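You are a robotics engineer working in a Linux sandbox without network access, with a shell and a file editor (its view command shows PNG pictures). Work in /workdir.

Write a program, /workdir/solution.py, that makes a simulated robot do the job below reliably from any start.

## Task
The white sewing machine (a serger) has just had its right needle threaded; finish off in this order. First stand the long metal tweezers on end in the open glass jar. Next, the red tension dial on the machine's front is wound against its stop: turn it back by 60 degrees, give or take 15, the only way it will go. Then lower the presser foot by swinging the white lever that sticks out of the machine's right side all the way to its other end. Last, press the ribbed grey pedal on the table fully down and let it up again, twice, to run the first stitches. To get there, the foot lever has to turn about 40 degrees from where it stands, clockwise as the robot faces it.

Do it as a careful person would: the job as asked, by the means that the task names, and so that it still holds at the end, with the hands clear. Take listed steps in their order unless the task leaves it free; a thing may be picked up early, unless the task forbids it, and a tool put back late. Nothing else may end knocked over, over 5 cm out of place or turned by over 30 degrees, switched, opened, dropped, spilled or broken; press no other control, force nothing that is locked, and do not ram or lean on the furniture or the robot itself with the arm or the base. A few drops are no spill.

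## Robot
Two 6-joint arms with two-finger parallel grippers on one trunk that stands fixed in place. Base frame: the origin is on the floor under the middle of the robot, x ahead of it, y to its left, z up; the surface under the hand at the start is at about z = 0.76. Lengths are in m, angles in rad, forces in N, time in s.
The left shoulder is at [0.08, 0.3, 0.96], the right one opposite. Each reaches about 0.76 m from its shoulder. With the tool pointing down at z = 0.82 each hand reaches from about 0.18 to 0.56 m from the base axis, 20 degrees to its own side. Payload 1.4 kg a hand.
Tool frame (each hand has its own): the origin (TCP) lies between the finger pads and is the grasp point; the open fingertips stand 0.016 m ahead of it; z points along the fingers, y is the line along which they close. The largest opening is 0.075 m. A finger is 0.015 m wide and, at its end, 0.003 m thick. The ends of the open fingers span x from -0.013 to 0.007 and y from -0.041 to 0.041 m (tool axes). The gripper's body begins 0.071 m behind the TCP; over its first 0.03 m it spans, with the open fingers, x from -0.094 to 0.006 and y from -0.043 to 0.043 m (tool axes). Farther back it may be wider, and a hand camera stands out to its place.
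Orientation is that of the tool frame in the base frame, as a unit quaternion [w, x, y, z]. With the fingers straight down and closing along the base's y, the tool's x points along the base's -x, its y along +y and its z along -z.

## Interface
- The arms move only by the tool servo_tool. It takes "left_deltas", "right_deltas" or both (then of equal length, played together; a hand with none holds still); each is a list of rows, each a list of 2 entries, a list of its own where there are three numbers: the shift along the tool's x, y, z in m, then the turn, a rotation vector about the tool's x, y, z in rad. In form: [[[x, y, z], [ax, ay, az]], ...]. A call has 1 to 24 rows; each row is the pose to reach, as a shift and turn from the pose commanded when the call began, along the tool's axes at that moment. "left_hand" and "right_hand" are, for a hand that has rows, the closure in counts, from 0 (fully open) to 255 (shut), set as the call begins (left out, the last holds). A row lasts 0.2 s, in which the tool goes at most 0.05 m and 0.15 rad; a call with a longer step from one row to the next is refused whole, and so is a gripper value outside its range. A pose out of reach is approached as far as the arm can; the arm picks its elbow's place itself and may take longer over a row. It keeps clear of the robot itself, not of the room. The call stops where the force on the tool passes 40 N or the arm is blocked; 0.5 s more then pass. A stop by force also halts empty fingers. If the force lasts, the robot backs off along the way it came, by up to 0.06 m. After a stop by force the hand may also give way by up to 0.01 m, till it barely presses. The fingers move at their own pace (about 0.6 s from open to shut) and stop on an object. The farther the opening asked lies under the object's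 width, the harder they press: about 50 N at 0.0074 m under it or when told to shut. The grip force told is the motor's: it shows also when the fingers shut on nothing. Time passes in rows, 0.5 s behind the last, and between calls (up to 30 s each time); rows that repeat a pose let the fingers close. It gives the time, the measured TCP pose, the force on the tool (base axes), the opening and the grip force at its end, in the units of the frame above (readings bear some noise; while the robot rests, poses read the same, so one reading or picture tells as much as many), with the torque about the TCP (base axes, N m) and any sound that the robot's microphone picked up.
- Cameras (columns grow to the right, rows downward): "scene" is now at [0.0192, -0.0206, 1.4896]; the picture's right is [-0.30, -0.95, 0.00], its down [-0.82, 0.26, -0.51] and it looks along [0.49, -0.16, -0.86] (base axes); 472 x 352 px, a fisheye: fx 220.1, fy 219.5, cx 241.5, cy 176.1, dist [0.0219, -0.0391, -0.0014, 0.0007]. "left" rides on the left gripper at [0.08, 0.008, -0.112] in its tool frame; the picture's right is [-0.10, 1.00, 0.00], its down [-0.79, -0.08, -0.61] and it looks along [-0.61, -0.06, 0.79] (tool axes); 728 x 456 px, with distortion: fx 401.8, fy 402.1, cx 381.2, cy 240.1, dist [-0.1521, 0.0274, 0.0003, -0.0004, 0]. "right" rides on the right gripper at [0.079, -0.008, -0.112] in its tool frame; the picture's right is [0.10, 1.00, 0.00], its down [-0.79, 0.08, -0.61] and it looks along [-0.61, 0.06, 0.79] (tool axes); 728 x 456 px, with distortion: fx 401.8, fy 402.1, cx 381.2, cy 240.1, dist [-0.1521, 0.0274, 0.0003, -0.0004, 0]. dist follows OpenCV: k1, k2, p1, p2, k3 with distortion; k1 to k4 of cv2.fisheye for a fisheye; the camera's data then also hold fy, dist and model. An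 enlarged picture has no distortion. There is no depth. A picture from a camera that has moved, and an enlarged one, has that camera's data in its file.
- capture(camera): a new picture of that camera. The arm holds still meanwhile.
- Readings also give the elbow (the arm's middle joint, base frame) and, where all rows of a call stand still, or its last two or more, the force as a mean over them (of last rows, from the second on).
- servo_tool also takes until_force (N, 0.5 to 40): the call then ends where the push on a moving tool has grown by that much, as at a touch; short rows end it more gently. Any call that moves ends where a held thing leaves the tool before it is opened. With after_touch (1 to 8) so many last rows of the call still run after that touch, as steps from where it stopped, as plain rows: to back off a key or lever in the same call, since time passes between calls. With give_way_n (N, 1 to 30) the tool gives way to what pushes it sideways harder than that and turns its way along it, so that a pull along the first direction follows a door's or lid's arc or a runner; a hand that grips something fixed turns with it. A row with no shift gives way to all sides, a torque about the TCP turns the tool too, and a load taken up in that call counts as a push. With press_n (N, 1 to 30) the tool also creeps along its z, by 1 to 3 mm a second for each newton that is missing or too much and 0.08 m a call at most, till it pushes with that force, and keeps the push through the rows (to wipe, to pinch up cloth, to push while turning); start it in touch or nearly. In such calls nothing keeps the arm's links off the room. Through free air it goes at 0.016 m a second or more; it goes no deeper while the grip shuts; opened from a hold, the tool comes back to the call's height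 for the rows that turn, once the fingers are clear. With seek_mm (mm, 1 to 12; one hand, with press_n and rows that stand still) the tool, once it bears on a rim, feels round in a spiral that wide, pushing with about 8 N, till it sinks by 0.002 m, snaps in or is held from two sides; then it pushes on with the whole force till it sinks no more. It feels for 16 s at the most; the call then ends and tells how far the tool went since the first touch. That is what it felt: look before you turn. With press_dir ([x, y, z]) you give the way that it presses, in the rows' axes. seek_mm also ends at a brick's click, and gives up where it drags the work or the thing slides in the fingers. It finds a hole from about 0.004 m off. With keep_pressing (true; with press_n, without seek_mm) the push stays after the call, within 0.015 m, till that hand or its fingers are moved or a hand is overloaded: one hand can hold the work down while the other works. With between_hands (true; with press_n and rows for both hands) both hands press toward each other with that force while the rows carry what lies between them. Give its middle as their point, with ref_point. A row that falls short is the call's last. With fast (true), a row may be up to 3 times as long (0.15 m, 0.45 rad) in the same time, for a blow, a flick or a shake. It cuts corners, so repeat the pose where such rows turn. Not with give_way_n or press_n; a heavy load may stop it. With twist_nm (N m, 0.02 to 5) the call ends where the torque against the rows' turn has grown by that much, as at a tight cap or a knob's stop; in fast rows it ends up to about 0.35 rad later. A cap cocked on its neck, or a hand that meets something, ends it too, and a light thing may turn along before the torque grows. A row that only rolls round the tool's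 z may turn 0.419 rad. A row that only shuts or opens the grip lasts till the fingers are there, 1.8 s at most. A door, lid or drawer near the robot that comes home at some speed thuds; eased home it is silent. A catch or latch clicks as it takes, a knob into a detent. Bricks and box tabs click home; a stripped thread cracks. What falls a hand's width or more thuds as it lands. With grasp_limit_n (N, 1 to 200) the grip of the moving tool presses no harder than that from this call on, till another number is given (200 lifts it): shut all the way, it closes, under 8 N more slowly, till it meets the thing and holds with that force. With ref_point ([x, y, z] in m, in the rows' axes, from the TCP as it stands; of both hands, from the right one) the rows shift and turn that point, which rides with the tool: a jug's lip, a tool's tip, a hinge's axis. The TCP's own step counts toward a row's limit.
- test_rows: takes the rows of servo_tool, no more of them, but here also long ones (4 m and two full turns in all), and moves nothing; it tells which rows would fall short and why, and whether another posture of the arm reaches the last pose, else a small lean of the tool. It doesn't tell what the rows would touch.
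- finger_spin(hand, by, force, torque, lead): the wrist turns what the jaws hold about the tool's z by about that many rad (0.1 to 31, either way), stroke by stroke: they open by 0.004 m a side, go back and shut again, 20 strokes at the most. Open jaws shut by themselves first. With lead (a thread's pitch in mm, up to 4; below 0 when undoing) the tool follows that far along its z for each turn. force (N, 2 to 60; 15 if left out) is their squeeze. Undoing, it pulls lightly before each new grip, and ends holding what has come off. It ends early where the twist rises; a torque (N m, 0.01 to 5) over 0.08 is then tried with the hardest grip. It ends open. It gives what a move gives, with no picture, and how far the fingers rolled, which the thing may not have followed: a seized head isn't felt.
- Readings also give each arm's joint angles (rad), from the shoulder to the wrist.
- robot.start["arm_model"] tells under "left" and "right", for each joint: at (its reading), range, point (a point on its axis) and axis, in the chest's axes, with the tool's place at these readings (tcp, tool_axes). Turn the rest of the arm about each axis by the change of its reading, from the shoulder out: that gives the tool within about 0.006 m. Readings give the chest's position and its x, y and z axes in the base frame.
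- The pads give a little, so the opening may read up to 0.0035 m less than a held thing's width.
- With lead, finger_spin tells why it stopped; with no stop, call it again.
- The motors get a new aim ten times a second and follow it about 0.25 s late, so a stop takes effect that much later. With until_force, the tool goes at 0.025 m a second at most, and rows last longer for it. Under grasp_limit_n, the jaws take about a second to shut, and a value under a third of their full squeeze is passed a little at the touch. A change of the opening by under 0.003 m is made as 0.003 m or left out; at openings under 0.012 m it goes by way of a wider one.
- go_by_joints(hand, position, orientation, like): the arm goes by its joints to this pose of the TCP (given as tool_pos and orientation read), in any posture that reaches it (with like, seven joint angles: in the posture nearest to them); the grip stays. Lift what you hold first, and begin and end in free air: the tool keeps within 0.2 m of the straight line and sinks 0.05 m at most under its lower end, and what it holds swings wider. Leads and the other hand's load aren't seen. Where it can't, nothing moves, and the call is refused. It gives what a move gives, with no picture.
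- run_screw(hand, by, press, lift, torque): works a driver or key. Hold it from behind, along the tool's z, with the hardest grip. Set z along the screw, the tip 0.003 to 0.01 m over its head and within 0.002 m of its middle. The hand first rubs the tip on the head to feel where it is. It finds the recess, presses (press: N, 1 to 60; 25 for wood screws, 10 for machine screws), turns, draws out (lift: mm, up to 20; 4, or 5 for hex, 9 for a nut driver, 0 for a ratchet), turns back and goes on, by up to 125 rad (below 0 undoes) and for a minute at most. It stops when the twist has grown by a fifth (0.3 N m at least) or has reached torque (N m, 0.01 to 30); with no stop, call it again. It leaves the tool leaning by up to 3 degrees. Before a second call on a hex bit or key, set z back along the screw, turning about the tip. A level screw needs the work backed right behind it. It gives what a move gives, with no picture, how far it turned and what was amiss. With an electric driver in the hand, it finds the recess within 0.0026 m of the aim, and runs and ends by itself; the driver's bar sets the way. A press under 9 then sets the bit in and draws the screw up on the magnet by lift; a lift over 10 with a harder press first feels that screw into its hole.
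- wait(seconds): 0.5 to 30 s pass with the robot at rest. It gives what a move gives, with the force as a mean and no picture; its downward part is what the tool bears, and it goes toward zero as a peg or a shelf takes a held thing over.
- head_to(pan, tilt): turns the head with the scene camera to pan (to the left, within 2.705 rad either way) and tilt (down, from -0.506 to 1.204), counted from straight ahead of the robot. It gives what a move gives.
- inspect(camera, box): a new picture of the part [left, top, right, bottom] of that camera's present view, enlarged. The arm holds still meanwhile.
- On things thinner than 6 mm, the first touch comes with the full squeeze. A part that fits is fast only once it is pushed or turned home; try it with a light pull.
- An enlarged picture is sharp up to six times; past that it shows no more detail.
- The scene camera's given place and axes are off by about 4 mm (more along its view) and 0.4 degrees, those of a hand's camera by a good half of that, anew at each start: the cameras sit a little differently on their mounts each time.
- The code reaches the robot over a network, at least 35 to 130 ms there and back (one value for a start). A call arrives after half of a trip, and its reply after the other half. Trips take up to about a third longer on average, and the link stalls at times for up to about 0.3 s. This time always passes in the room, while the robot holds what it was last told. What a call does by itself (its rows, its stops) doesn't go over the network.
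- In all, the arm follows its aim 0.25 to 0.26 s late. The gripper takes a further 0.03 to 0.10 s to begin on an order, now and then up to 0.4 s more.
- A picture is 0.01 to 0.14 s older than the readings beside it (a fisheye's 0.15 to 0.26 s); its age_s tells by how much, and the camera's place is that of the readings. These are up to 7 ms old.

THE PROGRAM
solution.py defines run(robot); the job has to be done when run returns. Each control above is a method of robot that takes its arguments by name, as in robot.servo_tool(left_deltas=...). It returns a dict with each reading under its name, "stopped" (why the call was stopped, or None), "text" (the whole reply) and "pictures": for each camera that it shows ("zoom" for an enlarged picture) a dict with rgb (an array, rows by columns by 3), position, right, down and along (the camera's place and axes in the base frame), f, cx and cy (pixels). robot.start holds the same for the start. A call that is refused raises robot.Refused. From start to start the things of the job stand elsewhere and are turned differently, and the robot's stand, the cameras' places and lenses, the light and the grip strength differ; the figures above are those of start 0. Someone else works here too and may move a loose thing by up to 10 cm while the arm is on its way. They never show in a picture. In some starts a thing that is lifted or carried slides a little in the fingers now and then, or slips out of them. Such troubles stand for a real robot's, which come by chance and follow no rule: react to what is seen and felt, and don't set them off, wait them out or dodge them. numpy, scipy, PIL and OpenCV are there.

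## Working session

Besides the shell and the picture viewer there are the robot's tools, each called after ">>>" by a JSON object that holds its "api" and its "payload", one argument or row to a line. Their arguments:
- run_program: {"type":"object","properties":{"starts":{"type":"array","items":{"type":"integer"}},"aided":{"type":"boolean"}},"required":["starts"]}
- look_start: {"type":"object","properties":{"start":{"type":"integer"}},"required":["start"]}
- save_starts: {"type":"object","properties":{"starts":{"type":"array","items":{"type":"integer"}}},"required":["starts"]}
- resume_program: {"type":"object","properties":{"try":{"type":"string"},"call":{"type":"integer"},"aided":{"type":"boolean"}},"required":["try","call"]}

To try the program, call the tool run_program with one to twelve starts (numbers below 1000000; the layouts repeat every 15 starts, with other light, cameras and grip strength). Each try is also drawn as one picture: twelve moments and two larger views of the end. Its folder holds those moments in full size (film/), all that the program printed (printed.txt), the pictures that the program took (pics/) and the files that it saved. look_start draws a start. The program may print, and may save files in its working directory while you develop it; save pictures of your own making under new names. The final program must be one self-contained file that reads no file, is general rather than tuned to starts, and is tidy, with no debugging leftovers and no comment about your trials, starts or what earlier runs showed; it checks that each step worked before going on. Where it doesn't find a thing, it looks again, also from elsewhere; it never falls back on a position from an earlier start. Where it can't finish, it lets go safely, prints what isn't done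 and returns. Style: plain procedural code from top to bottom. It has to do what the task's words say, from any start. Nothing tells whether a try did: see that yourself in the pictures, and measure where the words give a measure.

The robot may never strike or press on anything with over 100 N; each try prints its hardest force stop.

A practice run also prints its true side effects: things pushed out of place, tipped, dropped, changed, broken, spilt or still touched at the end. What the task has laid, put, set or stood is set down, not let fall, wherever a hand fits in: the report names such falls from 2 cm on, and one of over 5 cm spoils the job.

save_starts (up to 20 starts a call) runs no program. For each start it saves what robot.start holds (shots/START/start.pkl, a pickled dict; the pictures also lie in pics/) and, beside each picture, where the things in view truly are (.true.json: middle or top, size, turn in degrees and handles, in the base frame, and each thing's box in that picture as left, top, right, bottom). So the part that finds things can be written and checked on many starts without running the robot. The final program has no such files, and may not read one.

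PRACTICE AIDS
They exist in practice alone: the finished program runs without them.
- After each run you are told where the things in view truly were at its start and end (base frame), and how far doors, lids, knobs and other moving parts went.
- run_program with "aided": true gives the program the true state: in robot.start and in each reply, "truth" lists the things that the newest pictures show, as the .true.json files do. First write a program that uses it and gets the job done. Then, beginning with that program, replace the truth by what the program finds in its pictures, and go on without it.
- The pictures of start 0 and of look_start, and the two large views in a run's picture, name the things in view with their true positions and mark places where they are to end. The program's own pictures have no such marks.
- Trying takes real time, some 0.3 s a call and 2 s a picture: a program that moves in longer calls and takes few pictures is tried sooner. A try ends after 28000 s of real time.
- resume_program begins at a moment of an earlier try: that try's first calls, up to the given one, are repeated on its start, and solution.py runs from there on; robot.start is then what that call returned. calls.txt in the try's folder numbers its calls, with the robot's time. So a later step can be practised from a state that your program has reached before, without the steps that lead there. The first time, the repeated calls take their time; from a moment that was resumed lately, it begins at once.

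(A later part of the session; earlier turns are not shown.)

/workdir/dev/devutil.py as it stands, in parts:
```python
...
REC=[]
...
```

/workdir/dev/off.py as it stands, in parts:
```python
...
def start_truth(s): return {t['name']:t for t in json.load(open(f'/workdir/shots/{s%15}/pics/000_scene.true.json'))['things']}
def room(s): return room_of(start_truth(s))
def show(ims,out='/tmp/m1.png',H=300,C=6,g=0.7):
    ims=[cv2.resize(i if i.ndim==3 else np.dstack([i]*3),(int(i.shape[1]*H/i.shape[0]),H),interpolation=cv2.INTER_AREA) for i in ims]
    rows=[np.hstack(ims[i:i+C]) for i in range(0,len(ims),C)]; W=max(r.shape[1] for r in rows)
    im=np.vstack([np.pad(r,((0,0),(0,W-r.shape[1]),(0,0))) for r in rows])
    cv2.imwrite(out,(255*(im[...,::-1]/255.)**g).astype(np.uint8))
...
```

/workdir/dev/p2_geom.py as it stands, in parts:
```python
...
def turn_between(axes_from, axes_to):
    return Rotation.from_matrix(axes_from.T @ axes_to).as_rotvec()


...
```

>>> {"api": "run_program", "payload": {
  "starts": [30,31,32,33,36,38,40,44],
  "aided": true
}}

```text
start 30: the program ran to its end; ended at 355 s after 287 calls; force stops 0; side effects: none; picture: runs/015_start30/film.png
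truly, at the start (base frame, m): button jar middle [0.255, 0.153, 0.809], turned -68.0 degrees; foot lever middle [0.662, -0.158, 0.951], turned to 36.0 degrees (shut -8.0, open 36.0); pedal middle [0.442, -0.25, 0.797], turned to -0.0 degrees (shut 0.0, open 12.0); foot control middle [0.442, -0.25, 0.769], turned -90.0 degrees; woven swatch middle [0.44, 0.369, 0.761], its own corners [[0.374, 0.409, 0.761], [0.38, 0.324, 0.761], [0.505, 0.33, 0.761], [0.499, 0.414, 0.761]], 100% lying open; serger plug middle [0.435, -0.435, 0.801], turned -90.0 degrees; woven swatch middle [0.445, 0.484, 0.761], its own corners [[0.386, 0.533, 0.761], [0.379, 0.449, 0.761], [0.503, 0.435, 0.761], [0.51, 0.519, 0.761]], 100% lying open; pin dish middle [0.595, 0.322, 0.771], turned -90.0 degrees; tweezer leg middle [0.297, -0.114, 0.764], turned to -0.0 degrees (shut 0.0, open 5.0); serger cord middle [0.644, -0.31, 0.792]; front cover middle [0.517, -0.08, 0.786], turned to 90.0 degrees (shut 0.0, open 90.0); lint brush middle [0.571, 0.469, 0.765], turned -85.0 degrees; needle pack middle [0.635, 0.4, 0.763], turned -96.0 degrees; foot control cord middle [0.667, -0.238, 0.788]; thread cone middle [0.662, -0.429, 0.84], turned -20.0 degrees; looper air button middle [0.614, -0.085, 0.86], slid to -0.0 (shut 0.0, open 0.002)
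truly, at the end (base frame, m): button jar middle [0.255, 0.153, 0.809], turned -68.0 degrees; foot lever middle [0.662, -0.171, 0.928], turned to -8.0 degrees (shut -8.0, open 36.0); pedal middle [0.442, -0.25, 0.797], turned to -0.0 degrees (shut 0.0, open 12.0)
truly, parts that move: foot lever turns from -8 (shut) to 36 (open) degrees: 36 at the start, -8 to 36 on the way, -8 at the end; pedal turns from 0 (shut) to 12 (open) degrees: -0 at the start, -0 to 12 on the way, -0 at the end; tweezer leg turns from 0 (shut) to 5 (open) degrees: -0 at the start, -0 to 4.6 on the way, -0 at the end; front cover turns from 0 (shut) to 90 (open) degrees: 90 at the start, 90 to 90 on the way, 90 at the end; looper air button slides from 0 (shut) to 2 (open) mm: -0 at the start, -0 to -0 on the way, -0 at the end; stitch length dial turns from -60 (shut) to 60 (open) degrees: 0 at the start, 0 to 0 on the way, -0 at the end; threading lever turns from 0 (shut) to 80 (open) degrees: -0 at the start, -0 to -0 on the way, -0 at the end; looper fine-tuning knob turns from -90 (shut) to 50 (open) degrees: -0 at the start, -0 to -0 on the way, 0 at the end

start 31: the program ran to its end; ended at 293 s after 246 calls; force stops 0; side effects: none; picture: runs/015_start31/film.png
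truly, at the start (base frame, m): button jar middle [0.263, -0.118, 0.809], turned 39.0 degrees; pedal middle [0.442, -0.35, 0.797], turned to -0.0 degrees (shut 0.0, open 12.0); foot control middle [0.442, -0.35, 0.769], turned -90.0 degrees; woven swatch middle [0.44, 0.269, 0.761], its own corners [[0.374, 0.309, 0.761], [0.38, 0.224, 0.761], [0.505, 0.23, 0.761], [0.499, 0.314, 0.761]], 100% lying open; woven swatch middle [0.445, 0.384, 0.761], its own corners [[0.386, 0.433, 0.761], [0.379, 0.349, 0.761], [0.503, 0.335, 0.761], [0.51, 0.419, 0.761]], 100% lying open; tweezer leg middle [0.267, -0.303, 0.764], turned to -0.0 degrees (shut 0.0, open 5.0); front cover middle [0.517, -0.18, 0.786], turned to 90.0 degrees (shut 0.0, open 90.0); lint brush middle [0.571, 0.369, 0.765], turned -85.0 degrees; jersey swatch middle [0.44, 0.494, 0.76], its own corners [[0.375, 0.535, 0.76], [0.379, 0.45, 0.76], [0.504, 0.454, 0.76], [0.5, 0.538, 0.76]], 100% lying open; pin dish middle [0.595, 0.222, 0.771], turned -90.0 degrees; serger plug middle [0.435, -0.535, 0.801], turned -90.0 degrees; tailors chalk middle [0.553, 0.485, 0.763], turned -90.0 degrees; needle pack middle [0.635, 0.3, 0.763], turned -96.0 degrees; needle pack middle [0.639, 0.355, 0.763], turned -89.0 degrees; differential feed dial middle [0.666, -0.239, 0.815], turned to 0.0 degrees (shut -60.0, open 60.0); serger cord middle [0.644, -0.41, 0.792]
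truly, at the end (base frame, m): button jar middle [0.263, -0.118, 0.809], turned 39.0 degrees; foot lever middle [0.662, -0.271, 0.928], turned to -8.0 degrees (shut -8.0, open 36.0); pedal middle [0.442, -0.35, 0.797], turned to -0.0 degrees (shut 0.0, open 12.0)
truly, parts that move: pedal turns from 0 (shut) to 12 (open) degrees: -0 at the start, -0 to 12 on the way, -0 at the end; tweezer leg turns from 0 (shut) to 5 (open) degrees: -0 at the start, -0 to 4.6 on the way, -0 at the end; front cover turns from 0 (shut) to 90 (open) degrees: 90 at the start, 90 to 90 on the way, 90 at the end; differential feed dial turns from -60 (shut) to 60 (open) degrees: 0 at the start, 0 to 0 on the way, 0 at the end; looper fine-tuning knob turns from -90 (shut) to 50 (open) degrees: -0 at the start, -0 to -0 on the way, -0 at the end; feed dog slides from -3 (shut) to 3 (open) mm: 0 at the start, 0 to 0 on the way, 0 at the end; needle bar slides from 0 (shut) to 25 (open) mm: 0 at the start, 0 to 0 on the way, 0 at the end; power switch turns from -13 (shut) to 13 (open) degrees: 13 at the start, 13 to 13 on the way, 13 at the end

start 32: the program ran to its end; ended at 332 s after 267 calls; force stops 0; side effects: none; picture: runs/015_start32/film.png
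truly, at the start (base frame, m): button jar middle [0.256, -0.054, 0.809], turned -169.0 degrees; red tension dial middle [0.691, -0.122, 1.026], turned to -60.0 degrees (shut -60.0, open 60.0); foot lever middle [0.762, -0.258, 0.951], turned to 36.0 degrees (shut -8.0, open 36.0); pedal middle [0.542, -0.35, 0.797], turned to -0.0 degrees (shut 0.0, open 12.0); woven swatch middle [0.54, 0.269, 0.761], its own corners [[0.474, 0.309, 0.761], [0.48, 0.224, 0.761], [0.605, 0.23, 0.761], [0.599, 0.314, 0.761]], 100% lying open; foot control middle [0.542, -0.35, 0.769], turned -90.0 degrees; woven swatch middle [0.545, 0.384, 0.761], its own corners [[0.486, 0.433, 0.761], [0.479, 0.349, 0.761], [0.603, 0.335, 0.761], [0.61, 0.419, 0.761]], 100% lying open; front cover middle [0.617, -0.18, 0.786], turned to 90.0 degrees (shut 0.0, open 90.0); jersey swatch middle [0.54, 0.494, 0.76], its own corners [[0.475, 0.535, 0.76], [0.479, 0.45, 0.76], [0.604, 0.454, 0.76], [0.6, 0.538, 0.76]], 100% lying open; serger plug middle [0.535, -0.535, 0.801], turned -90.0 degrees; lint brush middle [0.671, 0.369, 0.765], turned -85.0 degrees; pin dish middle [0.695, 0.222, 0.771], turned -90.0 degrees; fabric offcut middle [0.545, 0.572, 0.761], its own corners [[0.497, 0.582, 0.761], [0.501, 0.558, 0.761], [0.593, 0.563, 0.761], [0.588, 0.588, 0.761]], 100% lying open; looper air button middle [0.714, -0.185, 0.86], slid to -0.0 (shut 0.0, open 0.002); threading lever middle [0.696, -0.15, 0.823], turned to -0.0 degrees (shut 0.0, open 80.0); needle pack middle [0.735, 0.3, 0.763], turned -96.0 degrees
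truly, at the end (base frame, m): button jar middle [0.256, -0.054, 0.809], turned -169.0 degrees; foot lever middle [0.762, -0.271, 0.928], turned to -8.0 degrees (shut -8.0, open 36.0); pedal middle [0.542, -0.35, 0.797], turned to -0.0 degrees (shut 0.0, open 12.0)
truly, parts that move: red tension dial turns from -60 (shut) to 60 (open) degrees: -60 at the start, -60 to -0.7 on the way, -0.7 at the end; foot lever turns from -8 (shut) to 36 (open) degrees: 36 at the start, -8 to 36 on the way, -8 at the end; pedal turns from 0 (shut) to 12 (open) degrees: -0 at the start, -0 to 12 on the way, -0 at the end; front cover turns from 0 (shut) to 90 (open) degrees: 90 at the start, 90 to 90 on the way, 90 at the end; looper air button slides from 0 (shut) to 2 (open) mm: -0 at the start, -0 to -0 on the way, -0 at the end; threading lever turns from 0 (shut) to 80 (open) degrees: -0 at the start, -0 to -0 on the way, -0 at the end; feed dog slides from -3 (shut) to 3 (open) mm: 0 at the start, 0 to 0 on the way, 0 at the end; presser foot slides from -1 (shut) to 5 (open) mm: 5 at the start, 4.9 to 5 on the way, 4.9 at the end

start 33: the program ran to its end; ended at 320 s after 267 calls; force stops 0; side effects: none; picture: runs/015_start33/film.png
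truly, at the start (base frame, m): button jar middle [0.283, 0.026, 0.809], turned 112.0 degrees; foot lever middle [0.712, -0.158, 0.951], turned to 36.0 degrees (shut -8.0, open 36.0); pedal middle [0.492, -0.25, 0.797], turned to -0.0 degrees (shut 0.0, open 12.0); foot control middle [0.492, -0.25, 0.769], turned -90.0 degrees; woven swatch middle [0.49, 0.369, 0.761], its own corners [[0.424, 0.409, 0.761], [0.43, 0.324, 0.761], [0.555, 0.33, 0.761], [0.549, 0.414, 0.761]], 100% lying open; serger plug middle [0.485, -0.435, 0.801], turned -90.0 degrees; woven swatch middle [0.495, 0.484, 0.761], its own corners [[0.436, 0.533, 0.761], [0.429, 0.449, 0.761], [0.553, 0.435, 0.761], [0.56, 0.519, 0.761]], 100% lying open; pin dish middle [0.645, 0.322, 0.771], turned -90.0 degrees; front cover middle [0.567, -0.08, 0.786], turned to 90.0 degrees (shut 0.0, open 90.0); lint brush middle [0.621, 0.469, 0.765], turned -85.0 degrees; serger cord middle [0.694, -0.31, 0.792]; needle pack middle [0.685, 0.4, 0.763], turned -96.0 degrees; jersey swatch middle [0.49, 0.594, 0.76], its own corners [[0.425, 0.635, 0.76], [0.429, 0.55, 0.76], [0.554, 0.554, 0.76], [0.55, 0.638, 0.76]], 100% lying open; foot control cord middle [0.717, -0.238, 0.788]; thread cone middle [0.712, -0.429, 0.84], turned -20.0 degrees; looper air button middle [0.664, -0.085, 0.86], slid to -0.0 (shut 0.0, open 0.002)
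truly, at the end (base frame, m): button jar middle [0.283, 0.026, 0.809], turned 112.0 degrees; foot lever middle [0.712, -0.171, 0.928], turned to -8.0 degrees (shut -8.0, open 36.0); pedal middle [0.492, -0.25, 0.797], turned to -0.0 degrees (shut 0.0, open 12.0)
truly, parts that move: foot lever turns from -8 (shut) to 36 (open) degrees: 36 at the start, -8 to 36 on the way, -8 at the end; pedal turns from 0 (shut) to 12 (open) degrees: -0 at the start, -0 to 12 on the way, -0 at the end; front cover turns from 0 (shut) to 90 (open) degrees: 90 at the start, 90 to 90 on the way, 90 at the end; looper air button slides from 0 (shut) to 2 (open) mm: -0 at the start, -0 to -0 on the way, -0 at the end; threading lever turns from 0 (shut) to 80 (open) degrees: -0 at the start, -0 to -0 on the way, -0 at the end; looper fine-tuning knob turns from -90 (shut) to 50 (open) degrees: -0 at the start, -0 to -0 on the way, -0 at the end; red tension dial turns from -60 (shut) to 60 (open) degrees: -60 at the start, -60 to -0.5 on the way, -0.5 at the end; green tension dial turns from -60 (shut) to 60 (open) degrees: -0 at the start, -0 to -0 on the way, -0 at the end

start 36: the program ran to its end; ended at 353 s after 302 calls; force stops 0; side effects: none; picture: runs/015_start36/film.png
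truly, at the start (base frame, m): tweezers middle [0.348, -0.201, 0.764], turned 37.0 degrees; button jar middle [0.311, 0.059, 0.809], turned 40.0 degrees; foot lever middle [0.762, -0.258, 0.951], turned to 36.0 degrees (shut -8.0, open 36.0); pedal middle [0.542, -0.35, 0.797], turned to -0.0 degrees (shut 0.0, open 12.0); tweezer leg middle [0.345, -0.21, 0.764], turned to -0.0 degrees (shut 0.0, open 5.0); foot control middle [0.542, -0.35, 0.769], turned -90.0 degrees; woven swatch middle [0.54, 0.269, 0.761], its own corners [[0.474, 0.309, 0.761], [0.48, 0.224, 0.761], [0.605, 0.23, 0.761], [0.599, 0.314, 0.761]], 100% lying open; woven swatch middle [0.545, 0.384, 0.761], its own corners [[0.486, 0.433, 0.761], [0.479, 0.349, 0.761], [0.603, 0.335, 0.761], [0.61, 0.419, 0.761]], 100% lying open; front cover middle [0.617, -0.18, 0.786], turned to 90.0 degrees (shut 0.0, open 90.0); jersey swatch middle [0.54, 0.494, 0.76], its own corners [[0.475, 0.535, 0.76], [0.479, 0.45, 0.76], [0.604, 0.454, 0.76], [0.6, 0.538, 0.76]], 100% lying open; serger plug middle [0.535, -0.535, 0.801], turned -90.0 degrees; lint brush middle [0.671, 0.369, 0.765], turned -85.0 degrees; pin dish middle [0.695, 0.222, 0.771], turned -90.0 degrees; fabric offcut middle [0.545, 0.572, 0.761], its own corners [[0.497, 0.582, 0.761], [0.501, 0.558, 0.761], [0.593, 0.563, 0.761], [0.588, 0.588, 0.761]], 100% lying open; threading lever middle [0.696, -0.15, 0.823], turned to -0.0 degrees (shut 0.0, open 80.0); needle pack middle [0.735, 0.3, 0.763], turned -96.0 degrees
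truly, at the end (base frame, m): button jar middle [0.311, 0.059, 0.809], turned 40.0 degrees; foot lever middle [0.762, -0.271, 0.928], turned to -8.0 degrees (shut -8.0, open 36.0); pedal middle [0.542, -0.35, 0.797], turned to -0.0 degrees (shut 0.0, open 12.0)
truly, parts that move: foot lever turns from -8 (shut) to 36 (open) degrees: 36 at the start, -8 to 36 on the way, -8 at the end; pedal turns from 0 (shut) to 12 (open) degrees: -0 at the start, -0 to 12 on the way, -0 at the end; tweezer leg turns from 0 (shut) to 5 (open) degrees: -0 at the start, -0 to 4.6 on the way, -0 at the end; front cover turns from 0 (shut) to 90 (open) degrees: 90 at the start, 90 to 90 on the way, 90 at the end; threading lever turns from 0 (shut) to 80 (open) degrees: -0 at the start, -0 to -0 on the way, -0 at the end; looper fine-tuning knob turns from -90 (shut) to 50 (open) degrees: -0 at the start, -0 to -0 on the way, 0 at the end; feed dog slides from -3 (shut) to 3 (open) mm: 0 at the start, 0 to 0 on the way, 0 at the end; needle bar slides from 0 (shut) to 25 (open) mm: 0 at the start, 0 to 0 on the way, 0 at the end

start 38: the program ran to its end; ended at 319 s after 262 calls; force stops 0; side effects: none; picture: runs/015_start38/film.png
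truly, at the start (base frame, m): tweezers middle [0.257, -0.29, 0.764], turned -134.0 degrees; button jar middle [0.35, -0.09, 0.809], turned 61.0 degrees; foot lever middle [0.662, -0.158, 0.951], turned to 36.0 degrees (shut -8.0, open 36.0); pedal middle [0.442, -0.25, 0.797], turned to -0.0 degrees (shut 0.0, open 12.0); foot control middle [0.442, -0.25, 0.769], turned -90.0 degrees; woven swatch middle [0.44, 0.369, 0.761], its own corners [[0.374, 0.409, 0.761], [0.38, 0.324, 0.761], [0.505, 0.33, 0.761], [0.499, 0.414, 0.761]], 100% lying open; serger plug middle [0.435, -0.435, 0.801], turned -90.0 degrees; tweezer leg middle [0.258, -0.281, 0.764], turned to -0.0 degrees (shut 0.0, open 5.0); woven swatch middle [0.445, 0.484, 0.761], its own corners [[0.386, 0.533, 0.761], [0.379, 0.449, 0.761], [0.503, 0.435, 0.761], [0.51, 0.519, 0.761]], 100% lying open; pin dish middle [0.595, 0.322, 0.771], turned -90.0 degrees; serger cord middle [0.644, -0.31, 0.792]; lint brush middle [0.571, 0.469, 0.765], turned -85.0 degrees; front cover middle [0.517, -0.08, 0.786], turned to 90.0 degrees (shut 0.0, open 90.0); needle pack middle [0.635, 0.4, 0.763], turned -96.0 degrees; foot control cord middle [0.667, -0.238, 0.788]; thread cone middle [0.662, -0.429, 0.84], turned -20.0 degrees
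truly, at the end (base frame, m): button jar middle [0.35, -0.09, 0.809], turned 61.0 degrees; foot lever middle [0.662, -0.171, 0.928], turned to -8.0 degrees (shut -8.0, open 36.0); pedal middle [0.442, -0.25, 0.797], turned to -0.0 degrees (shut 0.0, open 12.0)
truly, parts that move: foot lever turns from -8 (shut) to 36 (open) degrees: 36 at the start, -8 to 36 on the way, -8 at the end; pedal turns from 0 (shut) to 12 (open) degrees: -0 at the start, -0 to 12 on the way, -0 at the end; tweezer leg turns from 0 (shut) to 5 (open) degrees: -0 at the start, -0 to 4.6 on the way, -0 at the end; front cover turns from 0 (shut) to 90 (open) degrees: 90 at the start, 90 to 90 on the way, 90 at the end; looper air button slides from 0 (shut) to 2 (open) mm: -0 at the start, -0 to -0 on the way, -0 at the end; threading lever turns from 0 (shut) to 80 (open) degrees: -0 at the start, -0 to -0 on the way, -0 at the end; looper fine-tuning knob turns from -90 (shut) to 50 (open) degrees: -0 at the start, -0 to -0 on the way, 0 at the end; red tension dial turns from -60 (shut) to 60 (open) degrees: -60 at the start, -60 to -1.2 on the way, -1.2 at the end

start 40: the program ran to its end; ended at 354 s after 278 calls; force stops 0; side effects: none; picture: runs/015_start40/film.png
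truly, at the start (base frame, m): tweezers middle [0.255, -0.492, 0.764], turned -123.0 degrees; button jar middle [0.416, -0.25, 0.809], turned -31.0 degrees; foot lever middle [0.498, -0.721, 0.951], turned to 36.0 degrees (shut -8.0, open 36.0); pedal middle [0.277, -0.631, 0.797], turned to -0.0 degrees (shut 0.0, open 12.0); foot control middle [0.278, -0.631, 0.769], turned -135.0 degrees; serger plug middle [0.141, -0.757, 0.801], turned -135.0 degrees; tweezer leg middle [0.254, -0.483, 0.764], turned to -0.0 degrees (shut 0.0, open 5.0); front cover middle [0.45, -0.564, 0.786], turned to 90.0 degrees (shut 0.0, open 90.0); serger cord middle [0.378, -0.816, 0.792]; foot control cord middle [0.445, -0.782, 0.788]; thread cone middle [0.306, -0.912, 0.84], turned -65.0 degrees; cherry board top [0.311, -0.86, 0.782], turned -135.0 degrees; thread cone middle [0.398, -0.946, 0.84], turned -135.0 degrees; serger middle [0.596, -0.67, 1.005], turned -135.0 degrees
truly, at the end (base frame, m): tweezers middle [0.251, -0.492, 0.764], turned -123.0 degrees; button jar middle [0.416, -0.25, 0.809], turned -31.0 degrees; pedal middle [0.277, -0.631, 0.797], turned to -0.0 degrees (shut 0.0, open 12.0)
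truly, parts that move: foot lever turns from -8 (shut) to 36 (open) degrees: 36 at the start, -8 to 36 on the way, -8 at the end; pedal turns from 0 (shut) to 12 (open) degrees: -0 at the start, -0 to 12 on the way, -0 at the end; tweezer leg turns from 0 (shut) to 5 (open) degrees: -0 at the start, -0 to 4.6 on the way, -0 at the end; front cover turns from 0 (shut) to 90 (open) degrees: 90 at the start, 90 to 90 on the way, 90 at the end; red tension dial turns from -60 (shut) to 60 (open) degrees: -60 at the start, -60 to 0.1 on the way, 0.1 at the end; green tension dial turns from -60 (shut) to 60 (open) degrees: -0 at the start, -0 to -0 on the way, 0 at the end; yellow tension dial turns from -60 (shut) to 60 (open) degrees: -0 at the start, -0 to -0 on the way, 0 at the end; blue tension dial turns from -60 (shut) to 60 (open) degrees: -0 at the start, -0 to -0 on the way, 0 at the end
Trouble at the step 'stand the tweezers in the jar': the tweezers aren't in the fingers.

start 44: the program ran to its end; ended at 348 s after 270 calls; force stops 0; side effects: none; picture: runs/015_start44/film.png
truly, at the start (base frame, m): tweezers middle [0.421, -0.192, 0.764], turned 69.0 degrees; button jar middle [0.282, -0.102, 0.809], turned -73.0 degrees; foot lever middle [0.762, -0.208, 0.951], turned to 36.0 degrees (shut -8.0, open 36.0); pedal middle [0.542, -0.3, 0.797], turned to -0.0 degrees (shut 0.0, open 12.0); tweezer leg middle [0.424, -0.201, 0.764], turned to -0.0 degrees (shut 0.0, open 5.0); foot control middle [0.542, -0.3, 0.769], turned -90.0 degrees; woven swatch middle [0.54, 0.319, 0.761], its own corners [[0.474, 0.359, 0.761], [0.48, 0.274, 0.761], [0.605, 0.28, 0.761], [0.599, 0.364, 0.761]], 100% lying open; woven swatch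 middle [0.545, 0.434, 0.761], its own corners [[0.486, 0.483, 0.761], [0.479, 0.399, 0.761], [0.603, 0.385, 0.761], [0.61, 0.469, 0.761]], 100% lying open; serger plug middle [0.535, -0.485, 0.801], turned -90.0 degrees; front cover middle [0.617, -0.13, 0.786], turned to 90.0 degrees (shut 0.0, open 90.0); jersey swatch middle [0.54, 0.544, 0.76], its own corners [[0.475, 0.585, 0.76], [0.479, 0.5, 0.76], [0.604, 0.504, 0.76], [0.6, 0.588, 0.76]], 100% lying open; lint brush middle [0.671, 0.419, 0.765], turned -85.0 degrees; pin dish middle [0.695, 0.272, 0.771], turned -90.0 degrees; looper air button middle [0.714, -0.135, 0.86], slid to -0.0 (shut 0.0, open 0.002); needle pack middle [0.735, 0.35, 0.763], turned -96.0 degrees; threading lever middle [0.696, -0.1, 0.823], turned to -0.0 degrees (shut 0.0, open 80.0)
truly, at the end (base frame, m): button jar middle [0.282, -0.102, 0.809], turned -73.0 degrees; foot lever middle [0.762, -0.221, 0.928], turned to -8.0 degrees (shut -8.0, open 36.0); pedal middle [0.542, -0.3, 0.797], turned to -0.0 degrees (shut 0.0, open 12.0)
truly, parts that move: foot lever turns from -8 (shut) to 36 (open) degrees: 36 at the start, -8 to 36 on the way, -8 at the end; pedal turns from 0 (shut) to 12 (open) degrees: -0 at the start, -0 to 12 on the way, -0 at the end; tweezer leg turns from 0 (shut) to 5 (open) degrees: -0 at the start, -0 to 4.6 on the way, -0 at the end; front cover turns from 0 (shut) to 90 (open) degrees: 90 at the start, 90 to 90 on the way, 90 at the end; looper air button slides from 0 (shut) to 2 (open) mm: -0 at the start, -0 to -0 on the way, -0 at the end; threading lever turns from 0 (shut) to 80 (open) degrees: -0 at the start, -0 to -0 on the way, -0 at the end; looper fine-tuning knob turns from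 -90 (shut) to 50 (open) degrees: -0 at the start, -0 to -0 on the way, 0 at the end; red tension dial turns from -60 (shut) to 60 (open) degrees: -60 at the start, -60 to -0.4 on the way, -0.4 at the end
```

```bash
cd /workdir; grep -v ' push ' runs/015_start40/log.txt | cut -c1-220 | head -60; for s in 30 31 32 33 36 38 44; do echo == $s; grep -h 'down\|strip\|floor\| read\|lever at\|pedal at\|pedal by\|tw by\|tw low\|TROUBLE' runs/015_start$s/log.txt | cut -d' ' -f2- | cut -c1-42 | tr '\n' '|' ; echo; done
```

```text
39s find pedal 0.96 [ 0.2729 -0.6283  0.803 ]
50s find jar 0.85 [ 0.4157 -0.2507  0.858 ]
64s find tweezers 0.37 [ 0.0628 -0.4571  0.764 ]
78s find tweezers 0.81 [ 0.2528 -0.4883  0.767 ]
78s tw found [ 0.2528 -0.4883  0.767 ] [0.255, -0.492, 0.764]
78s [(1.23, 'right', (1, 1, 0.25)), (1.23, 'right', (1, 1, 0.05)), (1.16, 'right', (1, 1, -0.08)), (0.99, 'right', (1, -1, 0.35))]
134s jar [ 0.4157 -0.2507  0.858 ] by hand 0.36003726720809937 [ 0.3965 -0.2619  0.858 ] [0.416, -0.25, 0.809]
139s tw by hand 0.91 [ 0.2336 -0.5019  0.767 ] -122.50000000000001 [0.255, -0.492, 0.764] -123.0
139s [(1.23, 'right', (1, 1, 0.25)), (1.23, 'right', (1, 1, 0.05)), (1.23, 'right', (1, 1, -0.08)), (0.99, 'right', (1, -1, 0.35))]
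150s tw low 0.63 [ 0.236  -0.4979  0.767 ] -124.50000000000001 [0.255, -0.492, 0.764]
160s down [ 0.0036 -0.0007  0.0062] [-1.9  1.3  2.6]
162s shut [ 0.0036 -0.0007  0.0062] 0.002
166s lifted 0.002 tip err tool [-20.6493  -2.8269   3.3487] dir [0.9649 0.021  0.2618] tip-jar [-209.5976 -301.3964   70.8445]
166s place (np.float64(0.0), np.float64(0.17453292519943295), -0.07)
173s jar seen 0.83 [0. 0. 0.]
179s jar seen 0.86 [0. 0. 0.]
179s over 0.002 tip err tool [-3.0939 11.2677 20.3966] dir [ 0.9644 -0.0148  0.264 ] tip-jar [21.597  10.8597 80.8807]
179s strip 0.09
179s TROUBLE the tweezers aren't in the fingers ['6.48 times; it has an f, cx and cy of its own'] [0.449, -0.238, 0.964] [0.416, -0.25, 0.809]
197s jar seen 0.86 [0. 0. 0.]
197s strip 0.95
207s dial right 1 -58.500000000000014 -60.0
211s at dial [-0.0049 -0.0004 -0.0011] [-2.4  2.5  0.1]
213s grip 0.016 [-0.0041  0.0011  0.0021] [-4.4  2.1 -0.4]
215s turned 33.231552117587746 [ 0.3916 -0.1077 31.8559] 0.016 [-5.   5.1  0.2] [-0.15, 0.09, -0.18] []
221s read -29.000000000000004 -28.5
227s at dial [-0.0042  0.0001 -0.0007] [-3.3  2.1 -0.7]
228s grip 0.016 [-0.0041  0.0006  0.0016] [-3.   3.1  0.2]
230s turned 30.499999999999986 [ 0.6096  0.0695 29.5565] 0.016 [-4.5  3.4  2.7] [0.1, 0.39, -0.08] ['heard: click']
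238s read 0.0 0.1
240s lever right [35. 15.]
267s lever at -4.107045659157668
282s find pedal 0.96 [ 0.2729 -0.6283  0.803 ]
282s pedal right (np.float64(0.0), 0.2)
291s pedal by hand 0.93 [ 0.2668 -0.639   0.803 ] [ 0.2729 -0.6283  0.803 ] [0.277, -0.631, 0.797]
319s pedal at -0.029000000000000043
344s pedal at -0.029000000000000043
== 30
tw by hand 0.74 [ 0.2883 -0.1165  0.767 ] |tw low 0.77 [ 0.2899 -0.1077  0.767 ] 81.0|tw low 0.72 [ 0.2899 -0.1077  0.767 ] 80.5|down [-0.0011  0.0002  0.0025] [-1.7 -2.6 |strip 0.98|strip 0.95|floor at 0|floor 0.0018 tip err tool [-4.5266  6.923 |strip 0.95|read -27.5 -29.1|read 0.0 -1.8|lever at -5.252961249419315|pedal by hand 0.93 [ 0.4381 -0.2491  0.803|pedal at -0.02500000000000004|pedal at -0.03200000000000004|
== 31
tw by hand 0.88 [ 0.2663 -0.3103  0.767 ] |tw low 0.84 [ 0.2623 -0.3087  0.767 ] -102|down [-0.0008 -0.0003  0.0026] [ 0.  -1.7 |strip 0.99|strip 0.97|floor at -2|floor 0.0008 tip err tool [ 5.7932 -0.6623|strip 1.0|read -29.000000000000004 -28.4|read 0.0 -0.6|lever at -6.398876839680963|pedal by hand 0.92 [ 0.4415 -0.3547  0.803|pedal at -0.02500000000000004|pedal at -0.02400000000000004|
== 32
tw by hand 0.92 [ 0.2975 -0.3099  0.767 ] |tw low 0.74 [ 0.2967 -0.3123  0.767 ] -78.|down [-0.001   0.0003  0.0036] [-1.7 -1.1 |strip 0.89|strip 0.56|floor at 1|floor 0.002 tip err tool [-1.0796 -0.3811 |strip 0.98|read -29.000000000000004 -28.8|read 0.0 -1.0|lever at -2.9611300688960207|pedal by hand 0.93 [ 0.5416 -0.3519  0.803|pedal at -0.020000000000000035|pedal at -0.020000000000000035|
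== 33
tw by hand 0.74 [ 0.22   -0.2962  0.767 ] |tw low 0.61 [ 0.2128 -0.2978  0.767 ] -153|tw low 0.62 [ 0.2096 -0.3018  0.767 ] -150|tw low 0.8 [ 0.2184 -0.2954  0.767 ] -152.|down [ 0.0006 -0.      0.0049] [-1.3 -0.7 |strip 0.99|strip 0.95|floor at 9|floor 0.0019 tip err tool [-5.4003 -3.9253|strip 0.93|read -29.999999999999996 -30.2|read 0.0 -0.7|lever at -7.544792429942611|pedal by hand 0.92 [ 0.4883 -0.2531  0.803|pedal at -0.02500000000000004|pedal at -0.02600000000000004|
== 36
tw by hand 0.93 [ 0.3457 -0.2062  0.767 ] |tw low 0.92 [ 0.3481 -0.2014  0.767 ] 37.0|tw low 0.92 [ 0.3481 -0.2006  0.767 ] 37.5|down [0.0003 0.0004 0.0041] [ 2.1 -1.1  2.|strip 0.99|strip 0.99|floor at 1|floor 0.002 tip err tool [-2.7019 -2.1663 |strip 0.97|read -29.499999999999996 -29.8|read 0.0 -2.9|lever at -6.398876839680963|pedal by hand 0.89 [ 0.5404 -0.3526  0.803|pedal at -0.022000000000000037|pedal at -0.022000000000000037|
== 38
tw by hand 0.87 [ 0.2518 -0.2915  0.767 ] |tw low 0.84 [ 0.255  -0.2883  0.767 ] -135|down [0.0002 0.0007 0.0011] [2.9 0.5 2. ]|strip 0.99|strip 0.99|floor at 8|floor 0.0018 tip err tool [-4.1468  0.0202|strip 0.9|read -29.000000000000004 -29.4|read 0.0 -1.6|lever at -1.8152144786343731|pedal by hand 0.96 [ 0.4386 -0.2504  0.803|pedal at -0.022000000000000037|pedal at -0.022000000000000037|
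== 44
tw by hand 0.89 [ 0.422  -0.1952  0.767 ] |tw low 0.64 [ 0.422  -0.1904  0.767 ] 69.5|down [ 0.0003 -0.0007  0.0017] [-6.   0.2 |strip 0.99|strip 0.97|floor at -2|floor 0.002 tip err tool [ 5.5859 -1.9455 |strip 0.88|read -29.499999999999996 -29.7|read 0.0 -0.7|lever at -5.252961249419315|pedal by hand 0.93 [ 0.5409 -0.3009  0.803|pedal at -0.02500000000000004|pedal at -0.02500000000000004|
```

View /workdir/runs/015_start40/film.png

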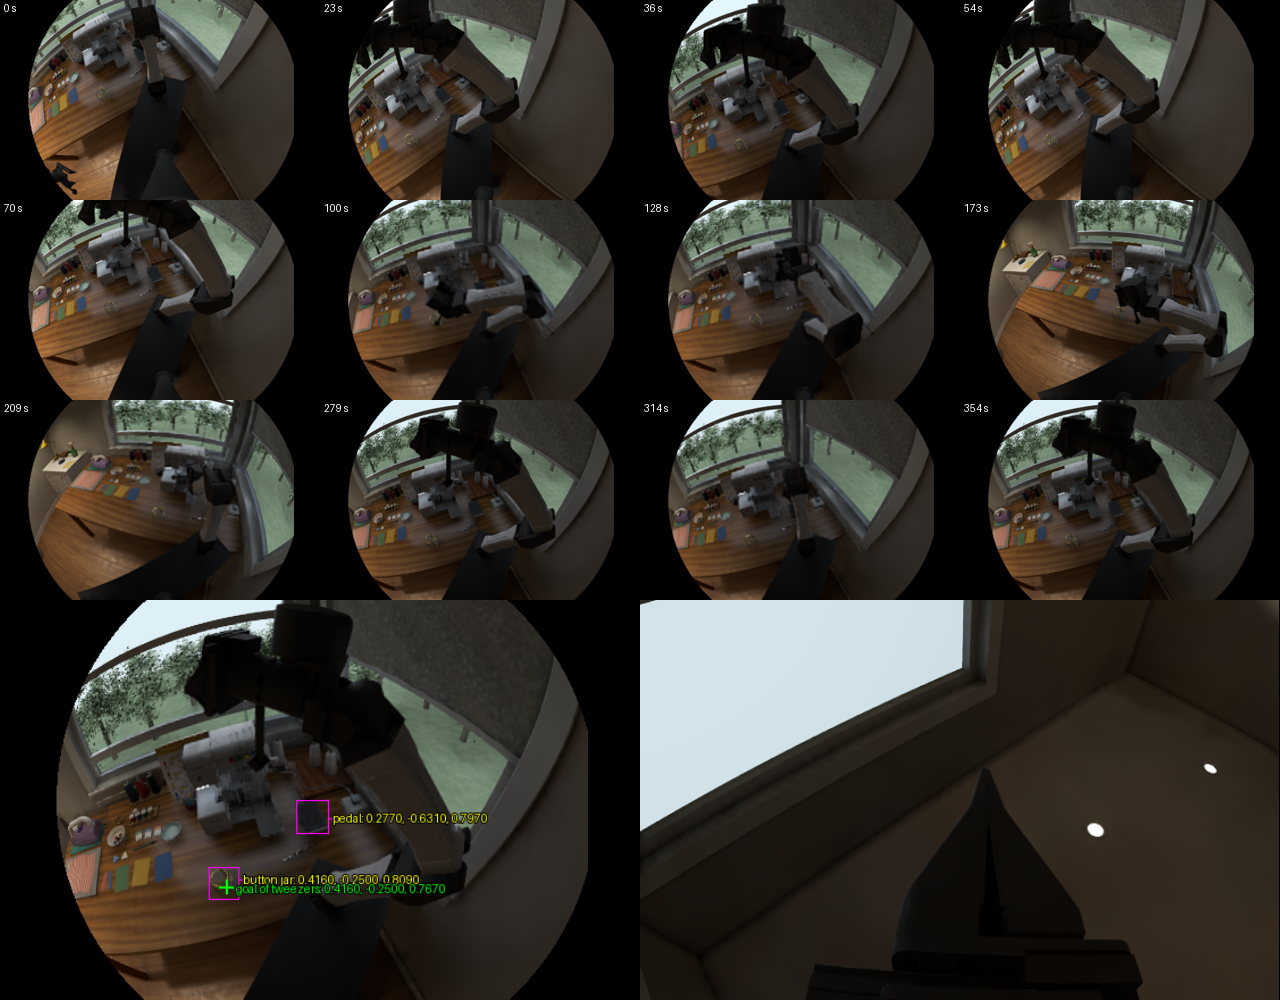

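```bash
cd /workdir; cat > /tmp/a.py <<'E'
exec(open('/workdir/dev/off.py').read())
def log(*a): pass
ims=[]
R=pickle.load(open('/workdir/runs/015_start40/REC.pkl','rb'))
for e in R:
    if e['name'] in('over','end'):
        ims.append(e['picture']['rgb'])
        if e.get('empty'): ims.append(e['empty']['rgb'])
        print(e['name'],e['world']['dial'],e['world']['dial by head'])
R=pickle.load(open('/workdir/runs/015_start32/REC.pkl','rb'))
for e in R:
    if e['name'] in('over','mouth'):
        ims.append(e['picture']['rgb'])
        if e['name']=='over': ims.append(e['empty']['rgb'])
show(ims,H=400,C=3)
for r in sorted(glob.glob('/workdir/runs/01[45]_start*')):
    R=pickle.load(open(r+'/REC.pkl','rb')); e=R[0]; w=e['world']; s=int(r.split('start')[1]); M,o=room(s); d=o+M@[0.584,-0.022,1.026]
    print(r[-11:],'dial head err',(w['dial by head']-d)@M*1000,'fit',(w['dial']-d)@M*1000,'yaw',np.degrees(turn_between(M,w['axes'])[2]).round(2),'head error',w['head error']@M*1000,'jar err',(w['last jar']-start_truth(s).get('button jar',{'centre':[0,0,0]})['centre'])[:2]*1000)
E
python3 /tmp/a.py
```

```text
over [ 0.526 -0.579  1.026] [ 0.535 -0.569  1.026]
end [ 0.526 -0.579  1.026] [ 0.535 -0.569  1.026]
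014_start19 dial head err [-11.554  -9.443   0.   ] fit [-6.67  -5.762  0.   ] yaw 0.3 head error [-1.697 -8.485  0.   ] jar err [-10.839  -3.088]
014_start20 dial head err [-1.596  2.205  0.   ] fit [ 0.114 -0.184  0.   ] yaw 0.34 head error [ 2.263 -0.     0.   ] jar err [-1.909  1.842]
014_start21 dial head err [6.18  3.681 0.   ] fit [-0.917  4.227  0.   ] yaw -0.1 head error [ 3.2 11.2  0. ] jar err [3.3   6.126]
014_start43 dial head err [0.705 0.957 0.   ] fit [-0.692  1.454  0.   ] yaw -0.02 head error [2.263 3.394 0.   ] jar err [1.178 1.868]
015_start30 dial head err [-3.555  0.576  0.   ] fit [-6.261  2.422  0.   ] yaw 0.28 head error [4.8 3.2 0. ] jar err [-1.298  0.888]
015_start31 dial head err [ 0.684 -5.658  0.   ] fit [-0.702 -3.397  0.   ] yaw -0.14 head error [ 1.6 -5.6  0. ] jar err [ 0.561 -5.111]
015_start32 dial head err [-4.5    2.812  0.   ] fit [-5.854  0.072  0.   ] yaw -0.49 head error [3.2 3.2 0. ] jar err [0.003 2.464]
015_start33 dial head err [ 2.902 -1.641  0.   ] fit [-2.871  2.399  0.   ] yaw 0.26 head error [ 0.  -7.2  0. ] jar err [3.296 0.235]
015_start36 dial head err [-0.412 -2.21   0.   ] fit [ 1.293 -1.996  0.   ] yaw -0.12 head error [ 3.2 -6.4  0. ] jar err [ 3.13  -1.243]
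015_start38 dial head err [-7.163  4.041  0.   ] fit [-4.576  2.865  0.   ] yaw -0.31 head error [-1.6  0.8  0. ] jar err [-3.469  4.123]
015_start40 dial head err [-2.851 -1.402  0.   ] fit [ -2.557 -14.899   0.   ] yaw 0.39 head error [0. 0. 0.] jar err [-0.324 -0.723]
015_start44 dial head err [ 5.955 -3.712  0.   ] fit [-3.02   1.618  0.   ] yaw 0.35 head error [ 5.6 -6.4  0. ] jar err [ 6.359 -4.438]
```

View /tmp/m1.png

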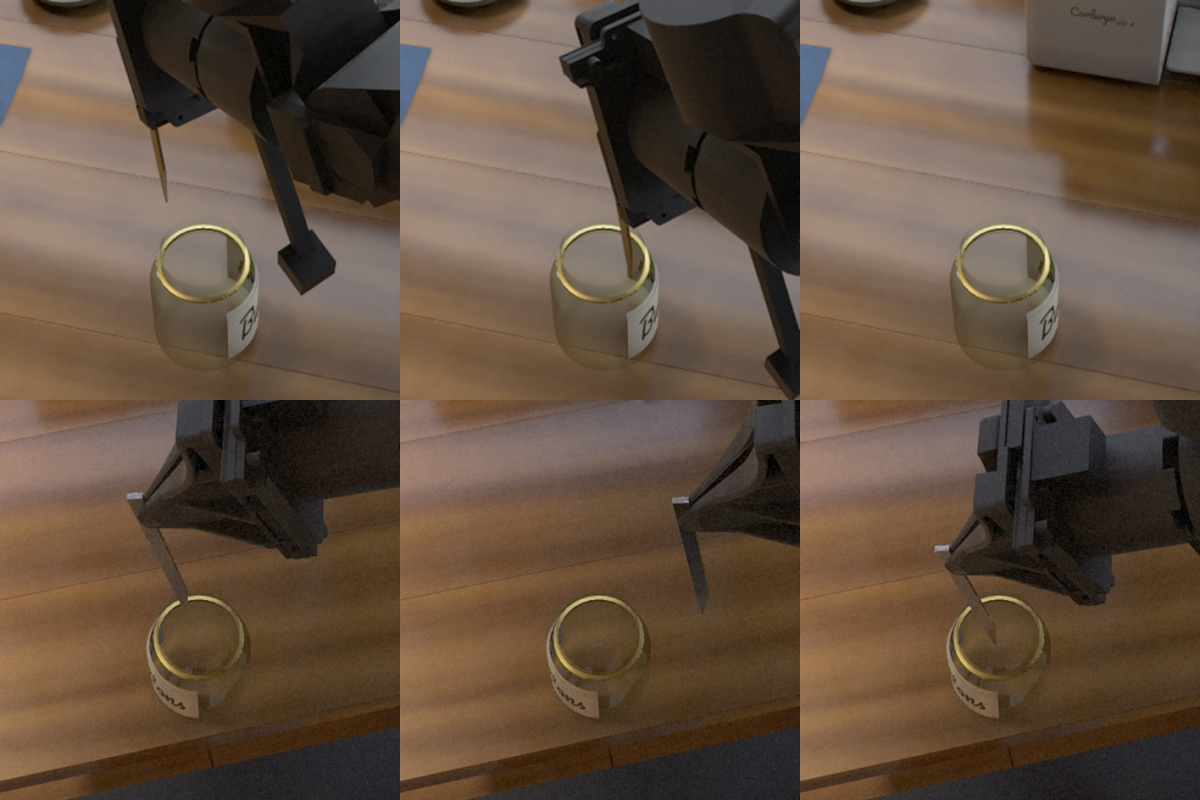

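```bash
cd /workdir; for r in runs/01[245]_start*; do echo -n "$r "; grep -h ' mouth ' $r/log.txt | sed 's/.*tip err tool/err/; s/dir.*tip-jar/tip-jar/' | tr '\n' ' '; echo; done; ls runs/015_start40/pics | tr '\n' ' ' | cut -c1-1500; echo; sed -n 60,75p runs/015_start40/calls.txt | cut -c1-200; cat runs/015_start40/pics/*right*.json | head -c 600; cat dev/lib0.py | head -60
```

```text
runs/012_start18 err [4.359  2.6091 5.1473] tip-jar [-7.4517 -3.807  21.3627] 
runs/012_start24 err [1.7743 0.3101 3.5255] tip-jar [-6.4698  2.4341 25.9784] 
runs/012_start28 
runs/012_start4 err [0.6698 0.4827 5.3302] tip-jar [-4.9728  0.2711 27.2724] 
runs/014_start19 err [-4.6759  6.2309 -5.07  ] tip-jar [-8.4307  0.8524 36.2724] 
runs/014_start20 err [ 5.0126  2.3037 -7.6863] tip-jar [-5.1517 -8.82   25.2933] 
runs/014_start21 err [-12.8162  -7.1308  12.7978] tip-jar [10.8452  7.2972 41.0926] 
runs/014_start43 err [ 2.8877 -4.1812 -3.386 ] tip-jar [-2.611   0.6803 26.2237] 
runs/015_start30 err [-4.7958  8.5899 -1.513 ] tip-jar [ 1.5209 -0.3726 26.9544] 
runs/015_start31 err [ 4.6695  3.5675 -3.7496] tip-jar [-6.1399 -5.0778 27.3261] 
runs/015_start32 err [ 0.2745 -1.9317  1.6268] tip-jar [-1.3025  0.1849 26.3193] 
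runs/015_start33 err [-3.8627 -4.5061 -8.1997] tip-jar [ 5.6622 -0.0266 34.3604] 
runs/015_start36 err [-5.294  -0.5445 -3.8709] tip-jar [ 1.8515 -1.3663 25.9011] 
runs/015_start38 err [-5.5778 -1.0799 -4.308 ] tip-jar [-3.7811 -0.9685 36.9462] 
runs/015_start40 
runs/015_start44 err [ 6.6545 -1.0339 -3.5863] tip-jar [ 1.6912 -3.6983 24.1189] 
000_left.json 000_left.png 000_right.json 000_right.png 000_scene.json 000_scene.png 006_scene.json 006_scene.png 007_zoom.json 007_zoom.png 010_scene.json 010_scene.png 011_zoom.json 011_zoom.png 014_scene.json 014_scene.png 015_zoom.json 015_zoom.png 018_scene.json 018_scene.png 019_zoom.json 019_zoom.png 022_scene.json 022_scene.png 023_zoom.json 023_zoom.png 026_scene.json 026_scene.png 027_zoom.json 027_zoom.png 030_scene.json 030_scene.png 031_zoom.json 031_zoom.png 034_scene.json 034_scene.png 035_zoom.json 035_zoom.png 038_scene.json 038_scene.png 039_zoom.json 039_zoom.png 042_scene.json 042_scene.png 043_zoom.json 043_zoom.png 046_scene.json 046_scene.png 047_zoom.json 047_zoom.png 050_scene.json 050_scene.png 051_zoom.json 051_zoom.png 054_scene.json 054_scene.png 055_zoom.json 055_zoom.png 058_scene.json 058_scene.png 059_zoom.json 059_zoom.png 062_scene.json 062_scene.png 063_zoom.json 063_zoom.png 067_scene.json 067_scene.png 068_zoom.json 068_zoom.png 072_scene.json 072_scene.png 073_zoom.json 073_zoom.png 077_scene.json 077_scene.png 078_zoom.json 078_zoom.png 084_right.json 084_right.png 085_zoom.json 085_zoom.png 090_right.json 090_right.png 091_zoom.json 091_zoom.png 095_right.json 095_right.png 096_zoom.json 096_zoom.png 101_right.json 101_right.png 102_zoom.json 102_zoom.png 107_right.json 107_right.png 108_zoom.json 108_zoom.png 112_right.json 112_right.png 113_zoom.json 113_zoom.png 117_right.json 117_right.png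 118_zoom.json 118_zoom.png 122_right.json 

60 53.6 s wait
61 53.8 s capture
62 53.9 s inspect
63 62.6 s head_to
64 63.7 s wait
65 63.8 s capture
66 64.0 s inspect
67 68.3 s head_to
68 69.4 s wait
69 69.6 s capture
70 69.7 s inspect
71 76.5 s head_to
72 77.7 s wait
73 77.8 s capture
74 77.9 s inspect
75 83.4 s servo_tool
{"position": [0.1104, -0.6338, 0.9964], "right": [-0.0968, 0.9953, -0.0003], "down": [0.794, 0.0773, 0.6029], "along": [0.6001, 0.0582, -0.7978], "f": 401.8, "cx": 381.2, "cy": 240.1, "fy": 402.1, "dist": [-0.1521, 0.0274, 0.0003, -0.0004, 0], "model": "radial", "age_s": 0.119}{"position": [0.3408, -0.4341, 1.0281], "right": [-0.0132, -0.0517, -0.9986], "down": [0.4401, 0.8964, -0.0523], "along": [0.8978, -0.4403, 0.011], "f": 401.8, "cx": 381.2, "cy": 240.1, "fy": 402.1, "dist": [-0.1521, 0.0274, 0.0003, -0.0004, 0], "model": "radial", "age_s": 0.106}{"position": [0.2752, -0.3792, 1.0665], "rimport numpy as np, cv2, json, pickle
from scipy.spatial.transform import Rotation
L1,L2,L3,BEND=0.264,0.2523,0.074,0.240
WRIST_TO_TCP=np.array([0.044,0,0.165])
LOW=np.array([-2.58,-1.535,0.035,-1.535,0.035,-2.059]); HIGH=np.array([3.01,2.059,3.054,1.535,3.106,2.059])
SIDE={'left':1,'right':-1}
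def rot(v): return Rotation.from_rotvec(v).as_matrix()
def rx(a): return rot([a,0,0])
def ry(a): return rot([0,a,0])
def rz(a): return rot([0,0,a])
def fk(hand,q,pts=False):
    s=SIDE[hand]
    Y=rz(-s*q[0]); sh=np.array([0.06,0.3*s,0.96])+Y@[0.02,0,0]
    el=sh+Y@ry(q[1])@[0,0,L1]
    w1=el+Y@ry(q[1]+q[2]-BEND)@[0,0,L2]
    A=Y@ry(q[1]+q[2]+q[3]); w2=w1+A@[0,0,L3]
    R=A@rx(-s*(q[4]-np.pi/2))@rz(-s*q[5])
    p=w2+R@WRIST_TO_TCP
    return (p,R,[sh,el,w1,w2]) if pts else (p,R)
def ik(hand,p,R):
    s=SIDE[hand]
    w=p-R@WRIST_TO_TCP-[0.06,0.3*s,0.96]
    yaw=np.arctan2(w[1],w[0]); B=rz(-yaw)@R
    pitch=np.arctan2(B[0,2],B[2,2])%(2*np.pi); b=-np.arcsin(B[1,2]); roll=np.arctan2(B[1,0],B[1,1])
    r=np.hypot(w[0],w[1])-0.02-L3*np.sin(pitch); z=w[2]-L3*np.cos(pitch)
    c=(r*r+z*z-L1*L1-L2*L2)/(2*L1*L2)
    if abs(c)>1: return None
    e=np.arccos(c); q2=np.arctan2(r,z)-np.arctan2(L2*np.sin(e),L1+L2*np.cos(e))
    return np.array([-s*yaw,q2,e+BEND,pitch-q2-e-BEND,np.pi/2-s*b,-s*roll])
def joints(r,hand): return np.delete(np.array(r[hand+'_joint angles']),2)
def pose(r,hand):
    q=r[hand+'_orientation']
    return np.array(r[hand+'_tool_pos']),Rotation.from_quat([*q[1:],q[0]]).as_matrix()
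def quat(R):
    q=Rotation.from_matrix(R).as_quat(); return [float(q[3]),*map(float,q[:3])]
def rv(R): return Rotation.from_matrix(R).as_rotvec()
def by_joints(robot,hand,q):
    p,R=fk(hand,q)
    return robot.go_by_joints(hand=hand,position=p.tolist(),orientation=quat(R),like=np.insert(q,2,0).tolist())
def rows_to(p0,R0,p,R,step=0.03,turn=0.12):
    d=R0.T@(p-p0); w=rv(R0.T@R)
    n=int(max(1,np.ceil(np.linalg.norm(d)/step),np.ceil(np.linalg.norm(w)/turn)))
    return [[(d*k/n).tolist(),(w*k/n).tolist()] for k in range(1,n+1)]
def axes(pic): return np.array([pic['right'],pic['down'],pic['along']],float)
def project(pic,P):
    c=(np.asarray(P,float)-pic['position'])@axes(pic).T
    x,y=c[...,0]/c[...,2],c[...,1]/c[...,2]
    m=pic.get('model')
    if m=='fisheye':
        rr=np.hypot(c[...,0],c[...,1])+1e-12; t=np.arctan2(rr,c[...,2]); k=pic['dist']
        g=t*(1+k[0]*t**2+k[1]*t**4+k[2]*t**6+k[3]*t**8)/rr; x,y=c[...,0]*g,c[...,1]*g
    elif m=='radial':
        k1,k2,p1,p2,k3=pic['dist']; r2=x*x+y*y; g=1+k1*r2+k2*r2**2+k3*r2**3
        x,y=x*g+2*p1*x*y+p2*(r2+2*x*x),y*g+p1*(r2+2*y*y)+2*p2*x*y
    return np.stack([pic['f']*x+pic['cx'],pic.get('fy',pic['f'])*y+pic['cy']],-1)
def things(r):
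    t=r.get('truth',[]); t=t['things'] if isinstance(t,dict) else t
    return {x['name']:x for x in t}
def room_of(T):
    a=np.array(T['pedal']['axis']); yaw=np.round(np.arctan2(-a[0],a[1])/(np.pi/4))*np.pi/4
```

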